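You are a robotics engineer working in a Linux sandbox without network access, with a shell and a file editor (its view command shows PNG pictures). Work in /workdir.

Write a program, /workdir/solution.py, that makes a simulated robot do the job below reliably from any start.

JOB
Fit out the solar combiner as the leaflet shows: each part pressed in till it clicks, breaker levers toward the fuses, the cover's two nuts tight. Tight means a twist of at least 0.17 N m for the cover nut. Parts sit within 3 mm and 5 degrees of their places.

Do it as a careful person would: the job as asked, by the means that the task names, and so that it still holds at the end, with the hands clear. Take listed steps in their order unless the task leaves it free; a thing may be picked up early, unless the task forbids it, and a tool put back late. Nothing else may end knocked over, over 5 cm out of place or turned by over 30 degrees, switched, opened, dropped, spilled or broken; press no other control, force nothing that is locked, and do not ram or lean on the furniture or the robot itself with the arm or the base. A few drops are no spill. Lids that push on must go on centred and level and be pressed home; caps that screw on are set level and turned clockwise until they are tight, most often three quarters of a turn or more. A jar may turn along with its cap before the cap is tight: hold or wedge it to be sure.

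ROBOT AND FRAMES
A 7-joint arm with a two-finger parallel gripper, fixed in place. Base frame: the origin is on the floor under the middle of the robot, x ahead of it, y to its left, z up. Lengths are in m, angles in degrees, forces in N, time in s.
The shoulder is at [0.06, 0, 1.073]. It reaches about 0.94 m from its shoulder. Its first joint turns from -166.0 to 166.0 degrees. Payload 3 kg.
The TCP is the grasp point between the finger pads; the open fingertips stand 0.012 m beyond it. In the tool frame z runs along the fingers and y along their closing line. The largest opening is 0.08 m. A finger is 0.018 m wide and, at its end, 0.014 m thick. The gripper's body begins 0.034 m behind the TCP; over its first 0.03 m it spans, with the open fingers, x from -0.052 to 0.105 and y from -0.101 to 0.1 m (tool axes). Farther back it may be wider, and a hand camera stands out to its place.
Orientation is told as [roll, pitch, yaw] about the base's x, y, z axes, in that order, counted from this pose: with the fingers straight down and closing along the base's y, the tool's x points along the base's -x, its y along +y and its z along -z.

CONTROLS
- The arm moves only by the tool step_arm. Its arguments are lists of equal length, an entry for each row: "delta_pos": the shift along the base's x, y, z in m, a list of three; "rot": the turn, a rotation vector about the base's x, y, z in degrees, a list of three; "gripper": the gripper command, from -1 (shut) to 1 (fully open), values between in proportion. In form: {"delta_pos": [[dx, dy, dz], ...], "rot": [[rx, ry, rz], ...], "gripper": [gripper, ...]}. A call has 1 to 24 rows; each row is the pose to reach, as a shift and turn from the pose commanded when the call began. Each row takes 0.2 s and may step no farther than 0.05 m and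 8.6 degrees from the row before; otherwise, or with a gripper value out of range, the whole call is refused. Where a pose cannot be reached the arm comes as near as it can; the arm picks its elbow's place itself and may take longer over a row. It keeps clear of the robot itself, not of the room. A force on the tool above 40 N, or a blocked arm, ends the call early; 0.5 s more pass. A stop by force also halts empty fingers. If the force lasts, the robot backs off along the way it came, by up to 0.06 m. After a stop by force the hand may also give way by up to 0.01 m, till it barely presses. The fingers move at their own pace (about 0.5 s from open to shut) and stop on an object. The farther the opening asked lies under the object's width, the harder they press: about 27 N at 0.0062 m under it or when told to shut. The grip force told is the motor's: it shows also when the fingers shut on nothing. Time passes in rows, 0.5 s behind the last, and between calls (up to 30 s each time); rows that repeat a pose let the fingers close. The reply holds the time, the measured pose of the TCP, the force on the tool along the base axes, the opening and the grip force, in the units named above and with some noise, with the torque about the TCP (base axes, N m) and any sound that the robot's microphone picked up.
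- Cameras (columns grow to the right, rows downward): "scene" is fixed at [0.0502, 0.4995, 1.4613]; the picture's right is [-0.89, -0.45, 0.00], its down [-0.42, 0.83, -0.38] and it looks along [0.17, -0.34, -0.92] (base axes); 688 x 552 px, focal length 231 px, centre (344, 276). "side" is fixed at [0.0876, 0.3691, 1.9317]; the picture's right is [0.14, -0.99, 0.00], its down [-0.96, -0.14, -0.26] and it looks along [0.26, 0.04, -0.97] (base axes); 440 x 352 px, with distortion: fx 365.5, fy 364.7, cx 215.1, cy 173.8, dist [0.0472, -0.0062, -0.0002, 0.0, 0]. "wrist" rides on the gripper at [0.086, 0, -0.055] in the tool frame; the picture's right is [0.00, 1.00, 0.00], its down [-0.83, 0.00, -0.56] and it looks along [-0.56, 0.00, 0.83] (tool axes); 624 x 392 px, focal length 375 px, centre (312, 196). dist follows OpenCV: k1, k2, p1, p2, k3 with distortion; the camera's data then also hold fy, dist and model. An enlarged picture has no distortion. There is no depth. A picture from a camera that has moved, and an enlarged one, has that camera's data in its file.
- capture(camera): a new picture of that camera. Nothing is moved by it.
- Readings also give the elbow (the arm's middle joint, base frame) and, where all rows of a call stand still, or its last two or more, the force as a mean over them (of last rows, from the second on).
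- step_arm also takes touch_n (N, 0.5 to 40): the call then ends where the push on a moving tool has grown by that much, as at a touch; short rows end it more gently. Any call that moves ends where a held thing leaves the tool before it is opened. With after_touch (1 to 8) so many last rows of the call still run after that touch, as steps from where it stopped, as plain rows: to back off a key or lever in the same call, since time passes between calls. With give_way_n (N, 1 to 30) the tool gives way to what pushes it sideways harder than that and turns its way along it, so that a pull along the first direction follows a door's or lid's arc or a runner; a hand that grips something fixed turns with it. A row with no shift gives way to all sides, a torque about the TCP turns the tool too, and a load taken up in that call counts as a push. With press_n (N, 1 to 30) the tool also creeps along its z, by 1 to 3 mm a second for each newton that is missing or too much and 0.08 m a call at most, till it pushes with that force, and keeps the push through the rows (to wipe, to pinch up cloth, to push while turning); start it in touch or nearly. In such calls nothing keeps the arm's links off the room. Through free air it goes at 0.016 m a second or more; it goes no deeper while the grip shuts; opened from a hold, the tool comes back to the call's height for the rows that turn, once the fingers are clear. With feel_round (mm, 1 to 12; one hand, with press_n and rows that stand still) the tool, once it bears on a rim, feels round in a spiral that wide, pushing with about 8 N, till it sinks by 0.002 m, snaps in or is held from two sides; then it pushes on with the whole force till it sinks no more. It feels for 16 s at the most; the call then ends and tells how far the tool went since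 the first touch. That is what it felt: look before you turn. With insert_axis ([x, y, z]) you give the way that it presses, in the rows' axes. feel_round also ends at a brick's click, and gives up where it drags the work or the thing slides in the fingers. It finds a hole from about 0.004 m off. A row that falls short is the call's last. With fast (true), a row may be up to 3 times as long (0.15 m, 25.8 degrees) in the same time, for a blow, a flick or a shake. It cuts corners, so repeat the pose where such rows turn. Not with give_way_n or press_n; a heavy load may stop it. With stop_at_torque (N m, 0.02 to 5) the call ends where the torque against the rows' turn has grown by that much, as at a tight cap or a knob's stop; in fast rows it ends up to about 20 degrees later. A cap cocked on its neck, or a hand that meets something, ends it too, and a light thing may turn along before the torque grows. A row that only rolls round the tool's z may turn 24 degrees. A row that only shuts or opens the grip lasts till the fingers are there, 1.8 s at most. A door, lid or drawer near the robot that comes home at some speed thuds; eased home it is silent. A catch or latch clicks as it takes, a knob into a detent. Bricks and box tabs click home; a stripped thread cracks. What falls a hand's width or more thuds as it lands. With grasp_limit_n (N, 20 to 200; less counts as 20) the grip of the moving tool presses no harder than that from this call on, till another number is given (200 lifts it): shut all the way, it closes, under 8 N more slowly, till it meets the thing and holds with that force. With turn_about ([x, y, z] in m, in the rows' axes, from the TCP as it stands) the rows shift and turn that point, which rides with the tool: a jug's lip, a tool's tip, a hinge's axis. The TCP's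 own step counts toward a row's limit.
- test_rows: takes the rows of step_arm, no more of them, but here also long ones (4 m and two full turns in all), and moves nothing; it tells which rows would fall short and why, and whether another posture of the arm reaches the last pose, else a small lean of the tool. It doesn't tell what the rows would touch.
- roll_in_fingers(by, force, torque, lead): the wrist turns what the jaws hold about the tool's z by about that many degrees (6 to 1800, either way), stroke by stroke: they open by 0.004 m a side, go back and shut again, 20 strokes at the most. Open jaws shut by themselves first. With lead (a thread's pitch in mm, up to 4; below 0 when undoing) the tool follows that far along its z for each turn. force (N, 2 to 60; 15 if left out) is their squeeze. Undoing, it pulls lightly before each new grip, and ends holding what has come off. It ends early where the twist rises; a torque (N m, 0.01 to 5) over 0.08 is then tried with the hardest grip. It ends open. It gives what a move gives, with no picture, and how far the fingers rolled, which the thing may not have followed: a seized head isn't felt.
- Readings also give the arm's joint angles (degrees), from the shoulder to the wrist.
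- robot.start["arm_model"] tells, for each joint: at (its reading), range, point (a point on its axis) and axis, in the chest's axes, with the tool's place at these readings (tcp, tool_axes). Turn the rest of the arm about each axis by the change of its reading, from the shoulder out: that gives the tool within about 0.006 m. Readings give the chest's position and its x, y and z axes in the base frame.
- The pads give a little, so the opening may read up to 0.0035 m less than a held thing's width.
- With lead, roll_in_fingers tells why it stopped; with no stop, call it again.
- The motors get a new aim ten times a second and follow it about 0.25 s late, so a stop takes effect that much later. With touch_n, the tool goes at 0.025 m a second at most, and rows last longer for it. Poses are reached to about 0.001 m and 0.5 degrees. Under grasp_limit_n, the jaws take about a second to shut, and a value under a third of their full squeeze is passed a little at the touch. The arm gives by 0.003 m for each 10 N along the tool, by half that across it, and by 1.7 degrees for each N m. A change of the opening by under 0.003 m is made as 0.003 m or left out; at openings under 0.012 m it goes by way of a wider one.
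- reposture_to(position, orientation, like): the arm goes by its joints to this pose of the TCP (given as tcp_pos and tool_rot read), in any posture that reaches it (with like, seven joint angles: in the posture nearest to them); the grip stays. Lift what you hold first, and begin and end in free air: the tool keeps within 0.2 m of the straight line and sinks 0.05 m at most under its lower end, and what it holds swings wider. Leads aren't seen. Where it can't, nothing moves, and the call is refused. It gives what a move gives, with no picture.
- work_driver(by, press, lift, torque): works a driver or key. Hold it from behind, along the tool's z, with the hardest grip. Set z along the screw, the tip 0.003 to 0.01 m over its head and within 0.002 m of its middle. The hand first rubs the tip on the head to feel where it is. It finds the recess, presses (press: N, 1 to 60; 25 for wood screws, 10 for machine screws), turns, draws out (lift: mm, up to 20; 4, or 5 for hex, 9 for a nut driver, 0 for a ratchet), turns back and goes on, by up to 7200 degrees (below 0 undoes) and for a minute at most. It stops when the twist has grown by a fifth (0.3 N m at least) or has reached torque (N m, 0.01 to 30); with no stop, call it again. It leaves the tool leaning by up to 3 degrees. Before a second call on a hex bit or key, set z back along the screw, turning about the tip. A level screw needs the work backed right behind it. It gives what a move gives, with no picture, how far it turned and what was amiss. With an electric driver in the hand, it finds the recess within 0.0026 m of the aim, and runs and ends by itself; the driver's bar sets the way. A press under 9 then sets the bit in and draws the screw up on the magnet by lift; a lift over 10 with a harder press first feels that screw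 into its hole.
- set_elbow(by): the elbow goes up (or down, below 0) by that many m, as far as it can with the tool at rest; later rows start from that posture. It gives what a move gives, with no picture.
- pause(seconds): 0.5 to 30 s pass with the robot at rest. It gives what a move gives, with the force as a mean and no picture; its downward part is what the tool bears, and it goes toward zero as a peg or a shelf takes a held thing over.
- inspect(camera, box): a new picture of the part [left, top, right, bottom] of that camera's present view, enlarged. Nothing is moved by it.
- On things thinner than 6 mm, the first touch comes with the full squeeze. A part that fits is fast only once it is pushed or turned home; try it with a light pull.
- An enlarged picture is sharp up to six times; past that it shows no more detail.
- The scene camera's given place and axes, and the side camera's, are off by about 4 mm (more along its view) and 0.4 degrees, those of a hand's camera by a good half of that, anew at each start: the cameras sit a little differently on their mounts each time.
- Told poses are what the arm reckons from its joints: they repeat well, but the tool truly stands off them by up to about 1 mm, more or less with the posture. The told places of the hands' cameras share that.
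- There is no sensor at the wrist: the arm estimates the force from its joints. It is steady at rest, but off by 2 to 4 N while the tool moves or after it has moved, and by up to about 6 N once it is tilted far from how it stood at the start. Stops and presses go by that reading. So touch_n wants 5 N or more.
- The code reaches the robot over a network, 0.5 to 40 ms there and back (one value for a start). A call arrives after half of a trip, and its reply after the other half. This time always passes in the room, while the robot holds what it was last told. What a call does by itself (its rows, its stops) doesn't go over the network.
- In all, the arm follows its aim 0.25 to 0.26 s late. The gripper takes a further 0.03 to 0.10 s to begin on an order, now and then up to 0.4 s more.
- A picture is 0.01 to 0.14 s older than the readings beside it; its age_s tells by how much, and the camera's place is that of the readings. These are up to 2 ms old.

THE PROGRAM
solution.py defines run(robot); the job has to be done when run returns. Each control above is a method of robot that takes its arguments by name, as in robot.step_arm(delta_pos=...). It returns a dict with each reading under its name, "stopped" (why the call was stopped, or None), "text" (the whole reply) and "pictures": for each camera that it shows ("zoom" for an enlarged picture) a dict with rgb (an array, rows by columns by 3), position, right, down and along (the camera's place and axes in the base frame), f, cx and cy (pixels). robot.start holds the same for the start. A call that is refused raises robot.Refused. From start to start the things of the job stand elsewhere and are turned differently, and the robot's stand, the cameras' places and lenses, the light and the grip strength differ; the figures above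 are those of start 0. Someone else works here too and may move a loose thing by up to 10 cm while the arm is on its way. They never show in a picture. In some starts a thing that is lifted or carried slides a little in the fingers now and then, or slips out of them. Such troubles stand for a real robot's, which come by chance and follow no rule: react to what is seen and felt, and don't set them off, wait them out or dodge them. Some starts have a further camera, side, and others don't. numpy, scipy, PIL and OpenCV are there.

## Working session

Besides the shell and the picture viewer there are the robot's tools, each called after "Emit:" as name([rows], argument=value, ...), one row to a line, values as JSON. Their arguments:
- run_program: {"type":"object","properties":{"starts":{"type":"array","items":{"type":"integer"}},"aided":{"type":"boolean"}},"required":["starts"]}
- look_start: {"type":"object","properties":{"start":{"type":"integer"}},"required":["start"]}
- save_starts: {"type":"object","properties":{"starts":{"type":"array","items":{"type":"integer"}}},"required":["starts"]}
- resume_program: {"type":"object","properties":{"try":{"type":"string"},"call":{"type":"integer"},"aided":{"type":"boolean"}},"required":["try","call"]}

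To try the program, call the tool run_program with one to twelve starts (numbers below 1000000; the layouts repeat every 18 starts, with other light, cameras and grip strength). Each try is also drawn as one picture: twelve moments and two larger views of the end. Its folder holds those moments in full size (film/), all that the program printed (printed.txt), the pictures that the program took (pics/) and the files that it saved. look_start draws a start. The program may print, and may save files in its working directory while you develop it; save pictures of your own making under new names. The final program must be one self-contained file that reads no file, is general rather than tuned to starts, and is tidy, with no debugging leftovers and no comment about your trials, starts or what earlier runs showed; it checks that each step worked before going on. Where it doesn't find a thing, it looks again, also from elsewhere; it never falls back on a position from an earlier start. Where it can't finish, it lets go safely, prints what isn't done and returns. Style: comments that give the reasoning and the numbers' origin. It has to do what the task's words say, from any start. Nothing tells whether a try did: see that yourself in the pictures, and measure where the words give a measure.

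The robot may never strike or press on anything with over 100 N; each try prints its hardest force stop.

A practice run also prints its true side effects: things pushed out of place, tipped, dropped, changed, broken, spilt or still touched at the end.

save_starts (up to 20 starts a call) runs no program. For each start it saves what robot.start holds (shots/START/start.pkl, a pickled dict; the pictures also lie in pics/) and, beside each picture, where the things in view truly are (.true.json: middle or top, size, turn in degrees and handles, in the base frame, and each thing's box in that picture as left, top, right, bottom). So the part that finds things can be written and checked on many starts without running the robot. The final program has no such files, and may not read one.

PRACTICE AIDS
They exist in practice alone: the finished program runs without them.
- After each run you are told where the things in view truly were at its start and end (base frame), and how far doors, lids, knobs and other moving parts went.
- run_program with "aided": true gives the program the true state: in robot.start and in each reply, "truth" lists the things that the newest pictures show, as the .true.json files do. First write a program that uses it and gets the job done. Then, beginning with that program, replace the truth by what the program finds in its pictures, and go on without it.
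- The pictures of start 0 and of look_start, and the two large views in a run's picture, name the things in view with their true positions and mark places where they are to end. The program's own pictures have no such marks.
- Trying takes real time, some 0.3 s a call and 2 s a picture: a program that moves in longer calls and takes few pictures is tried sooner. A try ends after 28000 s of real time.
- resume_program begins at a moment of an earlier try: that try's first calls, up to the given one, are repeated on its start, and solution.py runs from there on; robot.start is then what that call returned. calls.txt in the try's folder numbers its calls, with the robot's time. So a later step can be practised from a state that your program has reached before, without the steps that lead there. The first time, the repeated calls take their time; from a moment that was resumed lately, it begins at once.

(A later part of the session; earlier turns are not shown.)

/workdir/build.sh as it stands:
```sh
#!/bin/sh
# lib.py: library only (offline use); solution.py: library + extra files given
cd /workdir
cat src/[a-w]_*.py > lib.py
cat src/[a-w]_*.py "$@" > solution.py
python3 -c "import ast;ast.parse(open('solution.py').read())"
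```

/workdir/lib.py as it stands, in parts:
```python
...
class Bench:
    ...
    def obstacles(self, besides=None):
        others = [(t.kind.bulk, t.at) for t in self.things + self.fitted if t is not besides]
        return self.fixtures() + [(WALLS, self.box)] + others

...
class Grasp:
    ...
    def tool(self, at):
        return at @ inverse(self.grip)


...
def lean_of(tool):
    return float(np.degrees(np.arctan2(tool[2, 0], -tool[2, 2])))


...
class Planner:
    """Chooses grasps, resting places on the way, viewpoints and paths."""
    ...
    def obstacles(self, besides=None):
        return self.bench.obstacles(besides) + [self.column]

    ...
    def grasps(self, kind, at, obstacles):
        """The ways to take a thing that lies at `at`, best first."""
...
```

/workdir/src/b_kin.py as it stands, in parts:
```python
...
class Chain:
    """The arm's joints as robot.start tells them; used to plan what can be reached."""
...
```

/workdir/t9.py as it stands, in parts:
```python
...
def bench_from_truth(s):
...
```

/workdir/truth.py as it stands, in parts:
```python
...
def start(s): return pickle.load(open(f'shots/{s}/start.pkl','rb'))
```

```bash
cd /workdir && cat src/e_vision.py src/f_fit.py
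```

```text
# ---------------------------------------------------------------- pictures

def ramp(value, low, high):
    return np.clip((value - low) / (high - low), 0, 1)


def grey_of(rgb):
    """The colour cast: the median tint of the pixels that are nearly grey, as most of the room is."""
    pixels = np.asarray(rgb, np.float32)[::3, ::3].reshape(-1, 3) + 1
    tint = pixels / pixels.mean(1, keepdims=True)
    plain = (np.ptp(tint, axis=1) < 0.3) & (pixels.mean(1) > 25) & (pixels.max(1) < 245)
    return np.median(tint[plain], axis=0) if plain.sum() > 50 else np.ones(3, np.float32)


# The kit's colours in the plane (log red/green, log green/blue): hue, its spread and the least strength.
HUES = {'red': (0, 12, 0.20), 'orange': (40, 12, 0.42), 'copper': (40, 15, 0.12), 'wood': (51, 10, 0.14),
        'yellow': (79, 9, 0.26), 'green': (139, 20, 0.12), 'blue': (-115, 20, 0.12)}


class Picture:
    """A picture with its camera. `mount` corrects the told camera pose, in the camera's own axes.

    blockers: (shape, pose) of what stands in the way of the view.
    """

    def __init__(self, data, mount=np.eye(4), grey=None, blockers=()):
        axes = Rotation.from_matrix(np.c_[data['right'], data['down'], data['along']]).as_matrix()
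        self.told = pose(data['position'], axes)
        self.focus = np.array([data['f'], data.get('fy', data['f'])])
        self.centre = np.array([data['cx'], data['cy']]) - 0.5
        self.bend = data.get('dist', (0, 0))[:2]
        self.rgb = cv2.GaussianBlur(np.asarray(data['rgb'], np.float32), (0, 0), 0.8)
        self.grey = grey_of(self.rgb) if grey is None else grey
        self.size = np.array(self.rgb.shape[1::-1])
        self.blockers, self.line_maps = list(blockers), {}
        self.remount(mount)

    def remount(self, mount):
        self.pose = self.told @ mount
        self.eye = self.pose[:3, 3]

    def project(self, points):
        local = (np.asarray(points) - self.eye) @ self.pose[:3, :3]
        flat = local[..., :2] / np.maximum(local[..., 2:], 1e-3)
        r2 = np.minimum((flat ** 2).sum(-1, keepdims=True), 2.0)
        return flat * (1 + self.bend[0] * r2 + self.bend[1] * r2 ** 2) * self.focus + self.centre

    def point_at(self, pixel, z):
        """Where the hand camera's line of sight through a pixel has height z."""
        ray = self.pose[:3, :3] @ np.r_[(pixel - self.centre) / self.focus, 1]
        return self.eye + ray * (z - self.eye[2]) / min(ray[2], -0.05)

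    def scale(self, points):
        """Pixels per metre at these points."""
        return self.focus[0] / np.maximum((np.asarray(points) - self.eye) @ self.pose[:3, 2], 1e-3)

    def shows(self, pixels, border=2):
        return ((pixels >= border) & (pixels <= self.size - 1 - border)).all(-1)

    def sample(self, pixels, image):
        grid = np.clip(pixels, -9, 9999).astype(np.float32).reshape(-1, pixels.shape[-2], 2)
        values = cv2.remap(image, grid, None, cv2.INTER_LINEAR, borderMode=cv2.BORDER_REPLICATE)
        return values.reshape(pixels.shape[:-1] + values.shape[2:])

    def unblocked(self, points, blockers=()):
        seen = self.shows(self.project(points), 4)
        for shape, where in self.blockers + list(blockers):
            back = inverse(where)
            seen[seen] = ~shape.hides(apply(back, points[seen]), apply(back, self.eye), grown=1.5 * MM)
        return seen

    def share_seen(self, shape, at, blockers=()):
        """The share of a shape's edges that nothing hides."""
        return self.unblocked(apply(at, shape.point[shape.edges(at, self.eye)]), blockers).mean()

    def colours(self):
        """How much each pixel looks like each of the kit's colours, 0 to 1."""
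        logs = np.log(self.rgb / self.grey + 12).astype(np.float32)  # the offset calms the grain in dark places
        warm, sunny = logs[..., 0] - logs[..., 1], logs[..., 1] - logs[..., 2]
        hue, strength = np.degrees(np.arctan2(sunny, warm)), np.hypot(warm, sunny)
        maps = {name: ramp(np.abs(wrap(hue - middle)), spread + 9, spread) * ramp(strength, least, least + 0.12)
                for name, (middle, spread, least) in HUES.items()}
        maps['wood'] *= ramp(strength, 0.62, 0.52)
        maps['plain'] = ramp(strength, 0.24, 0.12)
        # Dark and pale are told against the surroundings, since the light falls off along the bench.
        light = logs.mean(2)
        around = cv2.medianBlur(cv2.resize(light * 40, None, fx=0.25, fy=0.25).astype(np.uint8), 31)
        light -= cv2.resize(around, tuple(self.size)).astype(np.float32) / 40
        maps['dark'] = maps['plain'] * ramp(light, -0.12, -0.40)
        maps['pale'] = maps['plain'] * ramp(light, -0.60, 0.15)
        return maps

    def lines(self, colour):
        """The direction of edges as a vector at twice their angle, about 1 long on the sharpest edge nearby."""
        if colour not in self.line_maps:
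            layers = np.dstack([np.sqrt(self.rgb + 8), cv2.GaussianBlur(self.colours[colour], (0, 0), 0.8) * 2.5])
            dx, dy = (cv2.Sobel(layers, -1, *order) / 8 for order in ((1, 0), (0, 1)))
            xx, yy, xy = (dx * dx).sum(2), (dy * dy).sum(2), (dx * dy).sum(2)
            sharpest = cv2.dilate(xx + yy, np.ones((5, 5), np.uint8)) + 0.25 ** 2
            self.line_maps[colour] = 1.4 * cv2.GaussianBlur(np.dstack([xx - yy, 2 * xy]) / sharpest[..., None], (0, 0), 1)
        return self.line_maps[colour]

    def outside(self, shapes):
        """A map that is 0 on and just around these shapes, and 1 elsewhere."""
        free = np.ones(self.rgb.shape[:2], np.float32)
        for shape, at in shapes:
            for corners in shape.solids:
                outline = cv2.convexHull(self.project(apply(at, corners)).clip(-5000, 5000).round().astype(np.int32))
                cv2.fillConvexPoly(free, outline, 0)
                cv2.polylines(free, [outline], True, 0, 5)
        return free

    def colour_match(self, shape, at, offsets=np.zeros((1, 2)), blockers=()):
        """How well a shape's colours are borne out (0 to 1), for each of some shifts in pixels."""
        matches = []
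        for colour, points, weight in shape.faces(at, self.eye):
            seen = self.unblocked(points, blockers)
            if seen.any():
                values = self.sample(self.project(points[seen]) + offsets[:, None], self.colours[colour])
                matches.append(values @ weight[seen] / weight[seen].sum())
        return np.mean(matches, axis=0) if matches else np.zeros(len(offsets))

    def line_match(self, shape, at, offsets, colour):
        """How well a shape's edges are borne out (0 to 1), for each of some shifts in pixels."""
        index = shape.edges(at, self.eye)[::2]
        points = apply(at, shape.point[index])
        pixels = self.project(points)
        dx, dy = (self.project(points + shape.tangent[index] @ at[:3, :3].T * MM) - pixels).T
        wanted = np.c_[dy * dy - dx * dx, -2 * dx * dy] * (self.shows(pixels) / (dx * dx + dy * dy + 1e-9))[:, None]
        found = self.sample(pixels + offsets[:, None], self.lines(colour)).reshape(len(offsets), -1)
        return (found @ wanted.ravel().astype(np.float32)).clip(0) / len(index)

    def outline_match(self, shape, at, offsets, colour):
        """How well a colour stops at the outline of a shape's part of that colour (0 to 1), for each shift."""
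        outline = cv2.convexHull(self.project(apply(at, shape.parts[colour])).astype(np.float32))[:, 0]
        sides = np.roll(outline, -1, 0) - outline
        lengths = np.linalg.norm(sides, axis=1) + 1e-6
        ends = np.cumsum(lengths)
        along = (np.arange(32) + 0.5) / 32 * ends[-1]
        k = np.searchsorted(ends, along)
        pixels = outline[k] + sides[k] * (1 + (along - ends[k]) / lengths[k])[:, None]
        outward = 2 * sides[k, ::-1] * (1, -1) / lengths[k, None]
        inner, outer = (self.sample(pixels + side * outward + offsets[:, None], self.colours[colour]) for side in both(1))
        return (inner - outer).mean(1).clip(0)

    def likeliest(self, shape, poses, span, colour):
        """Tries these poses, each slid by up to `span` m along the bench. Returns the few that match best."""
        scale = self.scale(apply(poses[0], shape.middle))
        steps = np.linspace(-span, span, 2 * int(span / max(2 * MM, 1.5 / scale)) + 3) * scale
        offsets = np.array(list(itertools.product(steps, steps)))
        scores = [self.line_match(shape, at, offsets, colour) for at in poses]
        if colour != 'dark':  # shadows run on from dark things
            scores = [(score + self.outline_match(shape, at, offsets, colour)) / 2 for score, at in zip(scores, poses)]
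        finds = []
        for score, at in sorted(zip(scores, poses), key=lambda pair: -pair[0].max())[:6]:
            likely = np.argsort(-score)[:30]
            score = score[likely] * (0.3 + 0.7 * self.colour_match(shape, at, offsets[likely]))
            finds += [(value, at, offsets[k]) for value, k in zip(score, likely)]
        finds.sort(key=lambda find: -find[0])
        chosen = []
        for value, at, offset in finds:
            if value < max(0.15, 0.8 * finds[0][0]) or len(chosen) == 3:
                break
            middle = apply(at, shape.middle)
            at = pose(self.point_at(self.project(middle) + offset, middle[2]) - middle) @ at
            if all(np.abs(apply(at - other, shape.corners)).max() > 3.5 * MM for other in chosen):
                chosen.append(at)
        return chosen

    def patches(self, colour, width, known):
        """The middles (pixels) of patches of a colour, about `width` m wide or more, that no known shape explains."""
        sigma = 0.4 * width * self.scale(self.point_at(self.centre, TABLE_Z))
        level = cv2.GaussianBlur(self.colours[colour] * self.outside(self.blockers + known), (0, 0), sigma)
        # A wider blur on top makes the middle of an evenly coloured patch its highest point.
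        height = level + cv2.GaussianBlur(level, (0, 0), 1.5 * sigma)
        window = np.ones((2 * int(2 * sigma) + 1,) * 2, np.uint8)
        rows, columns = np.nonzero((height >= cv2.dilate(height, window)) & (level > 0.3))
        return np.c_[columns, rows][np.argsort(-level[rows, columns])].astype(float)


BOX_MATCH = 0.75  # the box's marks match by 0.9 and more, other things by 0.6 at most


def spot_box(picture):
    """Looks for the box's row of colour marks. Returns how well it matches (0 to 1) and the box's pose."""
    step = 2.5 * MM
    xs, ys = np.arange(-0.5, 1.0, step), np.arange(-1.0, 1.0, step)
    pixels = picture.project(np.dstack(np.broadcast_arrays(xs[None], ys[:, None], TABLE_Z + FLOOR * MM)))
    maps = {colour: cv2.GaussianBlur(picture.sample(pixels, picture.colours[colour]) * picture.shows(pixels), (0, 0), 1.2)
            for colour in ('red', 'green', 'blue', 'yellow', 'plain')}  # blurred, so that the best match is a peak
    marks = [(kind.split()[0], x, CLIP_Y + dy, 1.0) for kind, x in FUSE_CLIPS for dy in both(5)]
    marks += [(kind.split()[0], x, 8, 1.0) for kind, x in PLUG_POCKETS]
    marks += [('plain', x, CLIP_Y, 0.5) for x in (-80, -32, 0, 32, 80)] + [('plain', x, -12, 0.5) for x in (-40, 0, 40)]
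    rows, columns = np.nonzero(maps['yellow'] > 0.3)
    best = (0.0, np.eye(4))
    for yaw in range(0, 360, 3) if len(rows) else ():
        for anchor in both(16):  # either yellow mark
            score = 0
            for colour, x, y, weight in marks:
                dx, dy, _ = np.round(apply(turn('z', yaw), [x - anchor, y - CLIP_Y, 0]) * MM / step).astype(int)
                score = score + weight * maps[colour][np.clip(rows + dy, 0, len(ys) - 1),
                                                      np.clip(columns + dx, 0, len(xs) - 1)]
            k = np.argmax(score)
            match = float(score[k]) / sum(mark[3] for mark in marks)
            if match > best[0]:
                best = (match, shift(xs[columns[k]], ys[rows[k]], TABLE_Z) @ turn('z', yaw)
                        @ shift(-anchor * MM, -CLIP_Y * MM))
    return best


def spot_leaflet(pictures, box):
    """Looks behind the box for a sheet that is lighter than the bench. Returns how well it matches, and its pose."""
    along, up = np.linspace(-195, 195, 20), np.linspace(20, 150, 6)
    inside, outside = (np.array([(x, bottom, 0) for x in along] + [(x, y, 0) for x in both(side) for y in up]) * MM
                       for bottom, side in ((6, 203), (-14, 222)))
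    places = np.array(list(itertools.product(range(-300, 301, 10), range(120, 330, 6), [0]))) * MM
    lights = [np.where(p.outside(p.blockers + [(BOX, box)]), np.log(p.rgb.mean(2) + 12), np.nan) for p in pictures]
    lights = [cv2.copyMakeBorder(light[1:-1, 1:-1], 1, 1, 1, 1, cv2.BORDER_CONSTANT, value=np.nan) for light in lights]
    best = (0.0, None)
    for yaw in range(-30, 31, 2):
        leaning = turn('z', yaw) @ LEAFLET_LEAN
        points = [apply(box, places[:, None] + apply(leaning, side)) for side in (inside, outside)]
        step = np.array([p.sample(p.project(points[0]), light) - p.sample(p.project(points[1]), light)
                         for p, light in zip(pictures, lights)])
        score = (np.nansum((step / 0.3).clip(-1, 1), axis=0) / np.isfinite(step).sum(0).clip(1)).mean(1)
        if score.max() > best[0]:
            best = (float(score.max()), box @ pose(places[score.argmax()]) @ leaning)
    return best


# ---------------------------------------------------------------- fitting shapes to pictures

class Edges:
    """The steps in colour that a picture shows across a shape's edges, within `reach` of where they are expected."""

    def __init__(self, picture, shape, at, reach, blockers=()):
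        index = shape.edges(at, picture.eye)
        points = apply(at, shape.point[index])
        pixels, scale = picture.project(points), picture.scale(points)
        along = picture.project(points + shape.tangent[index] @ at[:3, :3].T * MM) - pixels
        length = np.linalg.norm(along, axis=1)
        keep = picture.unblocked(points, blockers) & (length > 0.25 * scale * MM)
        self.picture, self.own, self.pixels, self.scale = picture, shape.point[index[keep]], pixels[keep], scale[keep]
        along = along[keep] / length[keep, None]
        self.normal = np.c_[-along[:, 1], along[:, 0]]
        if not len(self):
            self.offsets = self.strength = np.zeros((0, 1))
            return
        half = int(np.ceil(reach * np.median(self.scale) * 2)) + 5
        steps = np.arange(-half, half + 1) * 0.5
        line = self.pixels[:, None] + steps[:, None] * self.normal[:, None]
        profile = np.mean([picture.sample(line + k * along[:, None], picture.rgb) for k in (-1.5, 0, 1.5)], axis=0)
        profile = np.sqrt(profile + 8)  # evens out the contrast between light and shade
        slope = np.linalg.norm(profile[:, 4:] - profile[:, :-4], axis=2)
        left, mid, right = slope[:, :-2], slope[:, 1:-1], slope[:, 2:]
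        peak = (mid >= left) & (mid > right)
        self.offsets = steps[3:-3] + 0.25 * np.clip((left - right) / np.minimum(left + right - 2 * mid, -1e-6), -2, 2)
        # Grain gives slopes up to about 0.25; the ripples that sharpening leaves beside a step are discounted.
        rival = cv2.dilate(mid, np.ones((1, 15), np.uint8))
        self.strength = peak * mid ** 2 / (mid ** 2 + 0.5 ** 2) * np.clip(2.5 * mid / (rival + 1e-6) - 0.5, 0, 1)

    def __len__(self):
        return len(self.own)

    def misses(self, at, spread):
        """For each sample: how far (m) the likeliest step lies from the edge, and how much it is trusted."""
        here = ((self.picture.project(apply(at, self.own)) - self.pixels) * self.normal).sum(1)
        miss = (self.offsets - here[:, None]) / self.scale[:, None]
        spread = np.maximum(spread, 0.6 / self.scale)[:, None]
        trust = self.strength * np.exp(-0.5 * (miss / spread) ** 2)
        rows, best = np.arange(len(self)), trust.argmax(1)
        return miss[rows, best], trust[rows, best]

    def gradient(self, at):
        """The samples, and the direction in space that moves each across its edge in the picture."""
        points, axes = apply(at, self.own), self.picture.pose[:3, :3]
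        local = (points - self.picture.eye) @ axes
        return points, np.c_[self.normal, -(self.normal * local[:, :2]).sum(1) / local[:, 2]] @ axes.T


ON_BENCH = (20, 20, 0.7, 1.0, 1.0, 20)  # freedom (mm and degrees) of a thing that rests on the bench
EDGE_NOISE = 0.4 * MM
INDEPENDENT = 40  # the errors of neighbouring samples go together, so a fit's samples count as this many at most


def fit(shape, at, pictures, freedom=ON_BENCH, reach=3.0, axes=np.eye(3), blockers=()):
    """Moves a shape onto its edges in the pictures, from up to `reach` mm off.

    freedom: how far it may plausibly be shifted along (mm) and turned about (degrees) each of `axes`.
    Returns the pose and the share of its visible edges that the pictures bear out.
    """
    frame = pose(apply(at, shape.middle), axes)
    start, moved = inverse(frame) @ at, np.zeros(6)
    stiffness = np.diag(1 / np.r_[np.array(freedom[:3]) * MM, np.radians(freedom[3:])] ** 2)
    spread = reach * MM * 0.7
    while True:
        found = [e for e in (Edges(p, shape, at, 2 * spread, blockers) for p in pictures) if len(e)]
        count = sum(map(len, found))
        if count < 12:
            return at, 0.0
        for _ in range(4):
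            normal, right = stiffness.copy(), -stiffness @ moved
            for edges in found:
                miss, trust = edges.misses(at, spread)
                points, across = edges.gradient(at)
                rows = np.c_[across @ axes, np.cross(points - apply(at, shape.middle), across) @ axes]
                weighted = rows.T * trust * min(1, INDEPENDENT / count) / max(EDGE_NOISE, spread / 2) ** 2
                normal, right = normal + weighted @ rows, right + weighted @ miss
            moved = moved + np.linalg.solve(normal, right)
            at = frame @ twist(moved) @ start
        if spread < 0.5 * MM:
            return at, float(np.concatenate([e.misses(at, 0.5 * MM)[1] for e in found]).mean())
        spread *= 0.55


def calibrate(box, pictures):
    """Finds the box's pose and the hand camera's mounting error from views of the box from several places.

    Each view may be a little off by itself too, as the arm's reckoning is.
    Returns the box's pose and the mount's correction.
    """
    views = []
    for picture in pictures:
        match, at = spot_box(picture)
        if match > BOX_MATCH and apart(at, box)[0] < 0.03:
            at, quality = fit(BOX, at, [picture], (10, 10, 4, 0.4, 0.4, 5))
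            edges = Edges(picture, BOX, at, MM)
            miss, trust = edges.misses(at, 0.4 * MM)
            if quality > 0.6:
                views.append((edges, edges.pixels + (miss * edges.scale)[:, None] * edges.normal,
                              np.sqrt(trust) / EDGE_NOISE / edges.scale))
    if len(views) < 2:
        raise Trouble('the box does not show clearly in the hand camera')
    # Box: free on the bench. Mount and views: as far off as the robot's description allows.
    sigma = np.r_[0.05, 0.05, 0.5 * MM, 1e-4, 1e-4, 0.2, [2.5 * MM] * 3, [0.004] * 3,
                  ([0.3 * MM] * 3 + [0.0007] * 3) * len(views)]

    def residuals(v):
        out = [v / sigma]
        for k, (edges, target, weight) in enumerate(views):
            edges.picture.remount(twist(v[6:12]) @ twist(v[12 + 6 * k:]))
            pixels = edges.picture.project(apply(box @ twist(v[:6]), edges.own))
            out.append(((pixels - target) * edges.normal).sum(1) * weight)
        return np.concatenate(out)

    v = np.zeros(len(sigma))
    for _ in range(4):
        now = residuals(v)
        jacobian = np.array([(residuals(v + d) - now) / 1e-6 for d in 1e-6 * np.eye(len(v))]).T
        v -= np.linalg.lstsq(jacobian, now, rcond=None)[0]
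    for picture in pictures:
        picture.remount(twist(v[6:12]))
    return box @ twist(v[:6]), twist(v[6:12])
```

```bash
cd /workdir && cat src/h_bench.py src/x_dev.py src/e3.py t4.py ds.py truth.py
```

```text
# ---------------------------------------------------------------- what is where

# The bench in the box's frame (mm), a little generously; a wall stands past its right end and its rear.
BENCH_X, BENCH_Y = both(610), (-280, 450)
WALLS = Shape([block((620, 700), both(900), (0, 900)), block(both(900), (450, 530), (0, 900))], solid_edges=False)
LIKELY, SURE = 0.35, 0.62  # true things mostly score 0.5 to 0.8, shadows and wrong kinds less


class Thing:
    """A loose thing. `score` tells how well the pictures bore it out."""

    def __init__(self, kind, at, score):
        self.kind, self.at, self.score = kind, at, score
        self.top_known = 'plug' not in kind.name  # a plug's outline is the same either way up


class Bench:
    """The box, the leaflet, the loose things and the parts already fitted."""

    def __init__(self, box):
        self.box, self.leaflet = box, None
        self.things, self.fitted = [], []
        self.wanted = list(KINDS.values())

    def fixtures(self):
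        return [(BOX, self.box)] + ([(LEAFLET, self.leaflet)] if self.leaflet is not None else [])

    def obstacles(self, besides=None):
        others = [(t.kind.bulk, t.at) for t in self.things + self.fitted if t is not besides]
        return self.fixtures() + [(WALLS, self.box)] + others

    def blockers(self, besides=None):
        """What may hide something. The board is too low for that, and the fuses lie on it."""
        return self.fixtures() + [(t.kind.shape, t.at) for t in self.things + self.fitted
                                  if t is not besides and t.kind.name != 'fuse board']

    def near(self, at, shapes, within=0.2):
        return [(shape, where) for shape, where in shapes
                if np.linalg.norm(apply(where, shape.middle) - at[:3, 3]) < shape.radius + within]

    def floor_at(self, point, kind):
        """The height of what a thing would lie on there, or None off the bench and in the box."""
        x, y, _ = apply(inverse(self.box), point) / MM
        if not (BENCH_X[0] < x < BENCH_X[1] and BENCH_Y[0] < y < BENCH_Y[1]) or (abs(x) < 126 and abs(y) < 103):
            return None
        for thing in self.things:
            local = apply(inverse(thing.at), point)
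            if thing.kind.name == 'fuse board' and kind.shape.radius < 0.05 and (np.abs(local[:2]) < thing.kind.shape.high[:2]).all():
                return TABLE_Z + BOARD_TOP * MM
        return TABLE_Z

    def measure(self, kind, at, pictures, besides=None, reach=3.0):
        """Fits a thing in the pictures that show most of it. Returns its pose and score, or None if none does."""
        blockers = self.near(at, self.blockers(besides))
        shares = [p.share_seen(kind.shape, at, blockers) for p in pictures]
        pictures = [p for p, share in zip(pictures, shares) if share > 0.55]
        if not pictures:
            return None
        floor = self.floor_at(apply(at, kind.shape.middle), kind) or TABLE_Z
        at, quality = fit(kind.shape, kind.levelled(at, floor), pictures, reach=reach, blockers=blockers)
        colour = max(float(p.colour_match(kind.shape, at, blockers=blockers)[0]) for p in pictures)
        # Print and glare take up some of every colour. A part of an outline is easier to match than the whole.
        return at, quality * min(1.0, colour / 0.65) * min(1.0, max(shares) + 0.15)

    def explain(self, sign, picture, pixel, pictures):
        """The thing that best explains a patch of colour, or None. Each kind's usual way of lying is tried first."""
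        ways = [(k, kind, *rest) for kind in self.wanted if kind.sign == sign for k, rest in enumerate(kind.rests)]
        best = None
        for _, kind, rest, period in sorted(ways, key=lambda way: way[0]):
            sign_z = apply(kind.resting(rest, (0, 0, 0), 0), kind.sign_at)[2]
            floor = self.floor_at(picture.point_at(pixel, TABLE_Z + sign_z), kind)
            if floor is None:
                continue
            spot = picture.point_at(pixel, floor + sign_z)
            step = min(12.0, np.degrees(5 * MM / kind.shape.radius))  # the ends are then 2.5 mm off at most
            poses = [kind.resting(rest, (0, 0, 0), yaw) for yaw in np.arange(0, period or 1, step)]
            poses = [pose(spot - apply(at, kind.sign_at)) @ at for at in poses]
            for at in picture.likeliest(kind.shape, poses, np.clip(sign[1], 12 * MM, 30 * MM), sign[0]):
                found = self.measure(kind, at, pictures, reach=2.0)
                if found and (best is None or found[1] > best.score):
                    best = Thing(kind, *found)
            if best and best.score > SURE:
                break
        return best

    def search(self, sign, picture, pictures):
        """Explains one picture's patches of a colour. Doubtful finds from other pictures are tried afresh."""
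        known = [t for t in self.things if t.score > SURE and (t.kind.sign == sign or t.kind.name != 'fuse board')]
        known = self.fixtures() + [(t.kind.shape, t.at) for t in known + self.fitted]
        tried, pixels = [], picture.patches(*sign, known)
        while len(tried) < 20:
            pixels = [p for p in pixels if all(np.abs(p - other).max() > 4 for other in tried)]
            if not pixels:
                break
            tried.append(pixels[0])
            thing = self.explain(sign, picture, pixels[0], pictures)
            if thing and thing.score > LIKELY:
                self.add(thing)
                known.append((thing.kind.shape, thing.at))
                pixels = picture.patches(*sign, known)  # the rest of the patch may be a neighbour of the same colour

    def update(self, pictures):
        """Checks the known things against whole pictures, then looks for what else they show."""
        doubtful = []
        for thing in list(self.things):
            found = self.measure(thing.kind, thing.at, pictures, thing)
            if found:
                thing.at, thing.score = found
                if thing.score < SURE:  # it may have been moved, or be something else
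                    self.things.remove(thing)
                    doubtful.append(thing)
        for sign, picture in itertools.product(dict.fromkeys(kind.sign for kind in self.wanted), pictures):
            self.search(sign, picture, pictures)
        for thing in doubtful:
            if thing.score > LIKELY:
                self.add(thing)

    def add(self, thing):
        """Takes a new find in, unless its place is taken. Dark finds are often shadows, so they give way to all."""
        def overlaps(shape, at):
            return gap(thing.kind.bulk, thing.at, shape, at) < -5 * MM

        there = [t for t in self.things if overlaps(t.kind.bulk, t.at)]
        rivals = [t for t in there if t.kind.sign == thing.kind.sign]
        if thing.kind.sign[0] == 'dark' and there != rivals or any(overlaps(*f) for f in self.fixtures()):
            return
        if all(t.score < thing.score for t in rivals):
            self.things = [t for t in self.things if t not in rivals] + [thing]


# ---- development wrapper (not in the final program)
import pickle, time
class Rec:
    def __init__(s, robot):
        s.r=robot; s.start=robot.start; s.Refused=robot.Refused; s.pics=[]; s.n=0; s.f=open('trace.txt','w'); s.truth=robot.start.get('truth'); s.last=robot.start
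    def __getattr__(s,name):
        def call(**k):
            r=getattr(s.r,name)(**k); s.n+=1
            if r.get('truth'): s.truth=r['truth']
            if r.get('pictures') and name in('capture','inspect'):
                p=dict(next(iter(r['pictures'].values()))); p['rgb']=cv2.imencode('.png',p['rgb'])[1]
                p.update(call=s.n,truth=r.get('truth'),tcp_pos=s.last['tcp_pos'],tool_rot=s.last['tool_rot'],width=s.last['width'],camera=k.get('camera'))
                s.pics.append(p); s.f.write(f'[{s.n}] {name} pic {len(s.pics)-1}\n')
            elif 'tcp_pos' in r:
                s.last=r
                o={a:b for a,b in k.items() if a not in('delta_pos','rot','gripper')}
                extra=[l for l in r['text'].split('\n') if l.split(':')[0] not in ('t','tcp_pos','tool_rot','ft_force','moment','width','grip_force','joint angles','elbow','chest position','chest axes',"joints allow a turn about the tool's z of")]
                d=(len(k['delta_pos']),np.round(np.array(k['delta_pos'][-1])*1000,1).tolist()) if 'delta_pos' in k else ''
                s.f.write(f"[{s.n}] t{r['t']} {name.replace('step_arm','')} {d} {o or ''} p{r['tcp_pos']} r{r['tool_rot']} F{r['ft_force']} w{r['width']} g{r['grip_force']} j{np.round(r['joint angles']).astype(int).tolist()} {extra or ''}\n")
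            else: s.f.write(f"[{s.n}] {name} {r.get('text')}\n")
            s.f.flush(); return r
        return call
    def say(s,*a): s.f.write('## '+' '.join(str(x) for x in a)+'\n'); s.f.flush()
    def save(s,**k): pickle.dump(dict(pics=s.pics,**k),open('log.pkl','wb'))
def run(robot):
    robot=Rec(robot); arm=Arm(robot); t0=time.time()
    box=max((spot_box(Picture(p)) for p in robot.start['pictures'].values()),key=lambda r:r[0])[1]
    def go(p):
        r=arm.follow(arm.arc(arm.pose,p)+[p])
        if r or apart(arm.pose,p)[0]>0.003: print('short',r,apart(arm.pose,p))
    pics=[]; mid=apply(box,[0,0,0.016]); by=heading(box[:,0])
    for dy in (180,90,0):
        go(arm.viewpoint(mid,by+90+dy,0.27,12)); pics.append(arm.picture(apply(box,[[x,y,.016] for x in(-.075,.075) for y in(-.065,.058)]),0.012))
    box,arm.mount=calibrate(box,pics)
    for x,y in ((0.36,0.0),(0,0.02),(-0.36,0.0)):
        P=apply(box,[x,y,0]); 
        for lean in (25,20,15,10,5,0):
            v=arm.viewpoint(P,by+90,0.47,lean)
            if arm.chain.solve(v) is not None: break
        go(v); arm.picture()
    robot.save(box=box,mount=arm.mount)
    print(box[:3,3].round(4),round(heading(box[:,0]),2),(arm.mount[:3,3]*1000).round(1),round(time.time()-t0))
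import sys,time,lib
from lib import *
from ds import *; from truth import *
cal=pickle.load(open('cal.pkl','rb'))
NM={'blue string fuse':'blue fuse','yellow string fuse':'yellow fuse','circuit breaker':'breaker','red surge plug':'red plug','green surge plug':'green plug'}
def toolof(p): return pose(p['tcp_pos'],Rotation.from_euler('xyz',p['tool_rot'],degrees=True).as_matrix())@FINGERS_DOWN
def draw(P,things):
    im=P.rgb[...,::-1].clip(0,255).astype(np.uint8).copy()
    for sh,at in things:
        if sh.point is None or sh is BOX: pts=apply(at,sh.corners)
        else: pts=apply(at,sh.point[sh.edges(at,P.eye)])
        for x,y in P.project(pts).round().astype(int):
            if 0<=x<im.shape[1] and 0<=y<im.shape[0]: im[y,x]=(0,255,0)
    return im
def compare(B,T):
    out=[];used=set()
    if not any(t['name']=='fuse board' for t in T):
        F=[t for t in T if 'string' in t['name']]
        if len(F)==4: T=T+[dict(name='fuse board',centre=np.mean([t['centre'] for t in F],0)+turn('z',F[0]['yaw'])[:3,0]*.025)]
    for t in T:
        n=NM.get(t['name'],t['name'])
        if n not in KINDS: continue
        c=[(np.linalg.norm(apply(th.at,th.kind.bulk.middle)[:2]-t['centre'][:2]),i) for i,th in enumerate(B.things) if th.kind.name==n]
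        if not c or min(c)[0]>0.01: out.append(f'MISS {n} {(apply(inverse(B.box),t["centre"])[:2]*1000).round()}'); continue
        d,i=min(c); used.add(i); SC.setdefault(n,[]).append((B.things[i].score,d*1000))
    for i,th in enumerate(B.things):
        if i not in used and th.score>.42 and th.kind.name!='fuse board': out.append(f'EXTRA {th.kind.name} {th.score:.2f} {(apply(inverse(B.box),th.at[:3,3])[:2]*1000).round()}')
    return out
SC={};QC={}
if __name__=='__main__':
  for s in map(int,sys.argv[1:]) if len(sys.argv)>1 else range(18):
    D=survey(s); box,mount,g=cal[s]; t=time.time()
    P=[Picture(p,mount,g,[(fingers(p['width']),toolof(p))]) for p in D['pics']]
    box,mount=calibrate(box,P); P=P[3:]; print(round(heading(box[:,0]),2),end=' ')
    B=Bench(box); m,B.leaflet=spot_leaflet(P,box); t1=time.time()
    B.update(P)
    print(s,f'{t1-t:.1f} {time.time()-t1:.1f}s leaf {m:.2f}',compare(B,truth(s)),flush=True)
    cv2.imwrite(f'v/d{s}.png',np.hstack([draw(p,[(t.kind.shape,t.at) for t in B.things]+B.fixtures()) for p in P]))
  for n,v in SC.items(): print(n,len(v),np.percentile(np.array(v)[:,0],[0,10,50]).round(2),np.percentile(np.array(v)[:,1],[50,90,100]).round(1))
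  for k,v in sorted(QC.items()) if 0 else ():
    v=np.array(v); o=np.argsort(v[:,:2].prod(1)*(1 if k[1] else -1))[:3]; print(k,len(v),np.median(v,0).round(2),v[o].round(2).tolist())
import pickle,glob,cv2,numpy as np
def loadrun(pat):
    D=pickle.load(open(sorted(glob.glob(f'runs/{pat}/log.pkl'))[-1],'rb'))
    for p in D['pics']: p['rgb']=cv2.imdecode(p['rgb'],1)
    return D
def survey(s): return loadrun(f'00[78]_start{s}')
import json,glob,pickle
def truth(s):
    T={}
    for f in glob.glob(f'shots/{s}/pics/*.true.json'):
        for t in json.load(open(f))['things']: T[(t['name'],tuple(t['centre']))]=t
    return [t for k,t in sorted(T.items())]
def start(s): return pickle.load(open(f'shots/{s}/start.pkl','rb'))
```

View /workdir/start0/pics/000_side.png

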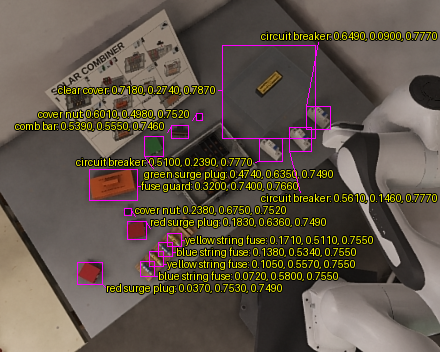

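```bash
cd /workdir && ./build.sh && cat > t10.py <<'EOF'
import sys; sys.argv=['x','0']
exec(open('t9.py').read())
import cProfile
t0=time.time(); B=bench_from_truth(0); print('bench',time.time()-t0,flush=True)
PL=Planner(Chain(start(0)),B)
for th in B.things:
    if not th.kind.holds: continue
    ob=PL.obstacles(th); t0=time.time(); g=PL.grasps(th.kind,th.at,ob); print(th.kind.name,len(g),f'{time.time()-t0:.2f}',sorted(set(round(lean_of(x.tool(th.at))) for x in g)),flush=True)
EOF
timeout 100 python3 t10.py
```

```text
bench 1.3088200092315674
blue fuse 13 0.14 [-30, -20, -10, 0, 10, 20, 30]
blue fuse 12 0.14 [-20, -10, 0, 10, 20, 30]
breaker 25 0.27 [-40, -30, -20, -10, 0, 10, 20, 30]
breaker 18 0.24 [-40, -30, -20, -10, 0, 10, 20, 30]
breaker 20 0.22 [-40, -30, -20, -10, 0, 10, 20, 30]
clear cover 14 0.09 [-30, -20, -10, 0, 10, 20, 30]
comb bar 16 0.16 [-20, -10, 0, 10, 20]
cover nut 46 0.63 [-30, -20, -10, 0, 10, 20, 30, 50]
cover nut 44 0.59 [-30, -20, -10, 0, 10, 20, 30]
fuse guard 14 0.33 [-40, -30, -20, -10, 0, 10, 20, 30, 50]
green plug 20 0.31 [-20, -10, 0, 10, 20]
red plug 29 0.36 [-30, -20, -10, 0, 10, 20, 30, 50]
red plug 25 0.45 [-30, -20, -10, 0, 10, 20, 30]
yellow fuse 12 0.14 [-20, -10, 0, 10, 20, 30]
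yellow fuse 13 0.15 [-30, -20, -10, 0, 10, 20, 30]
```

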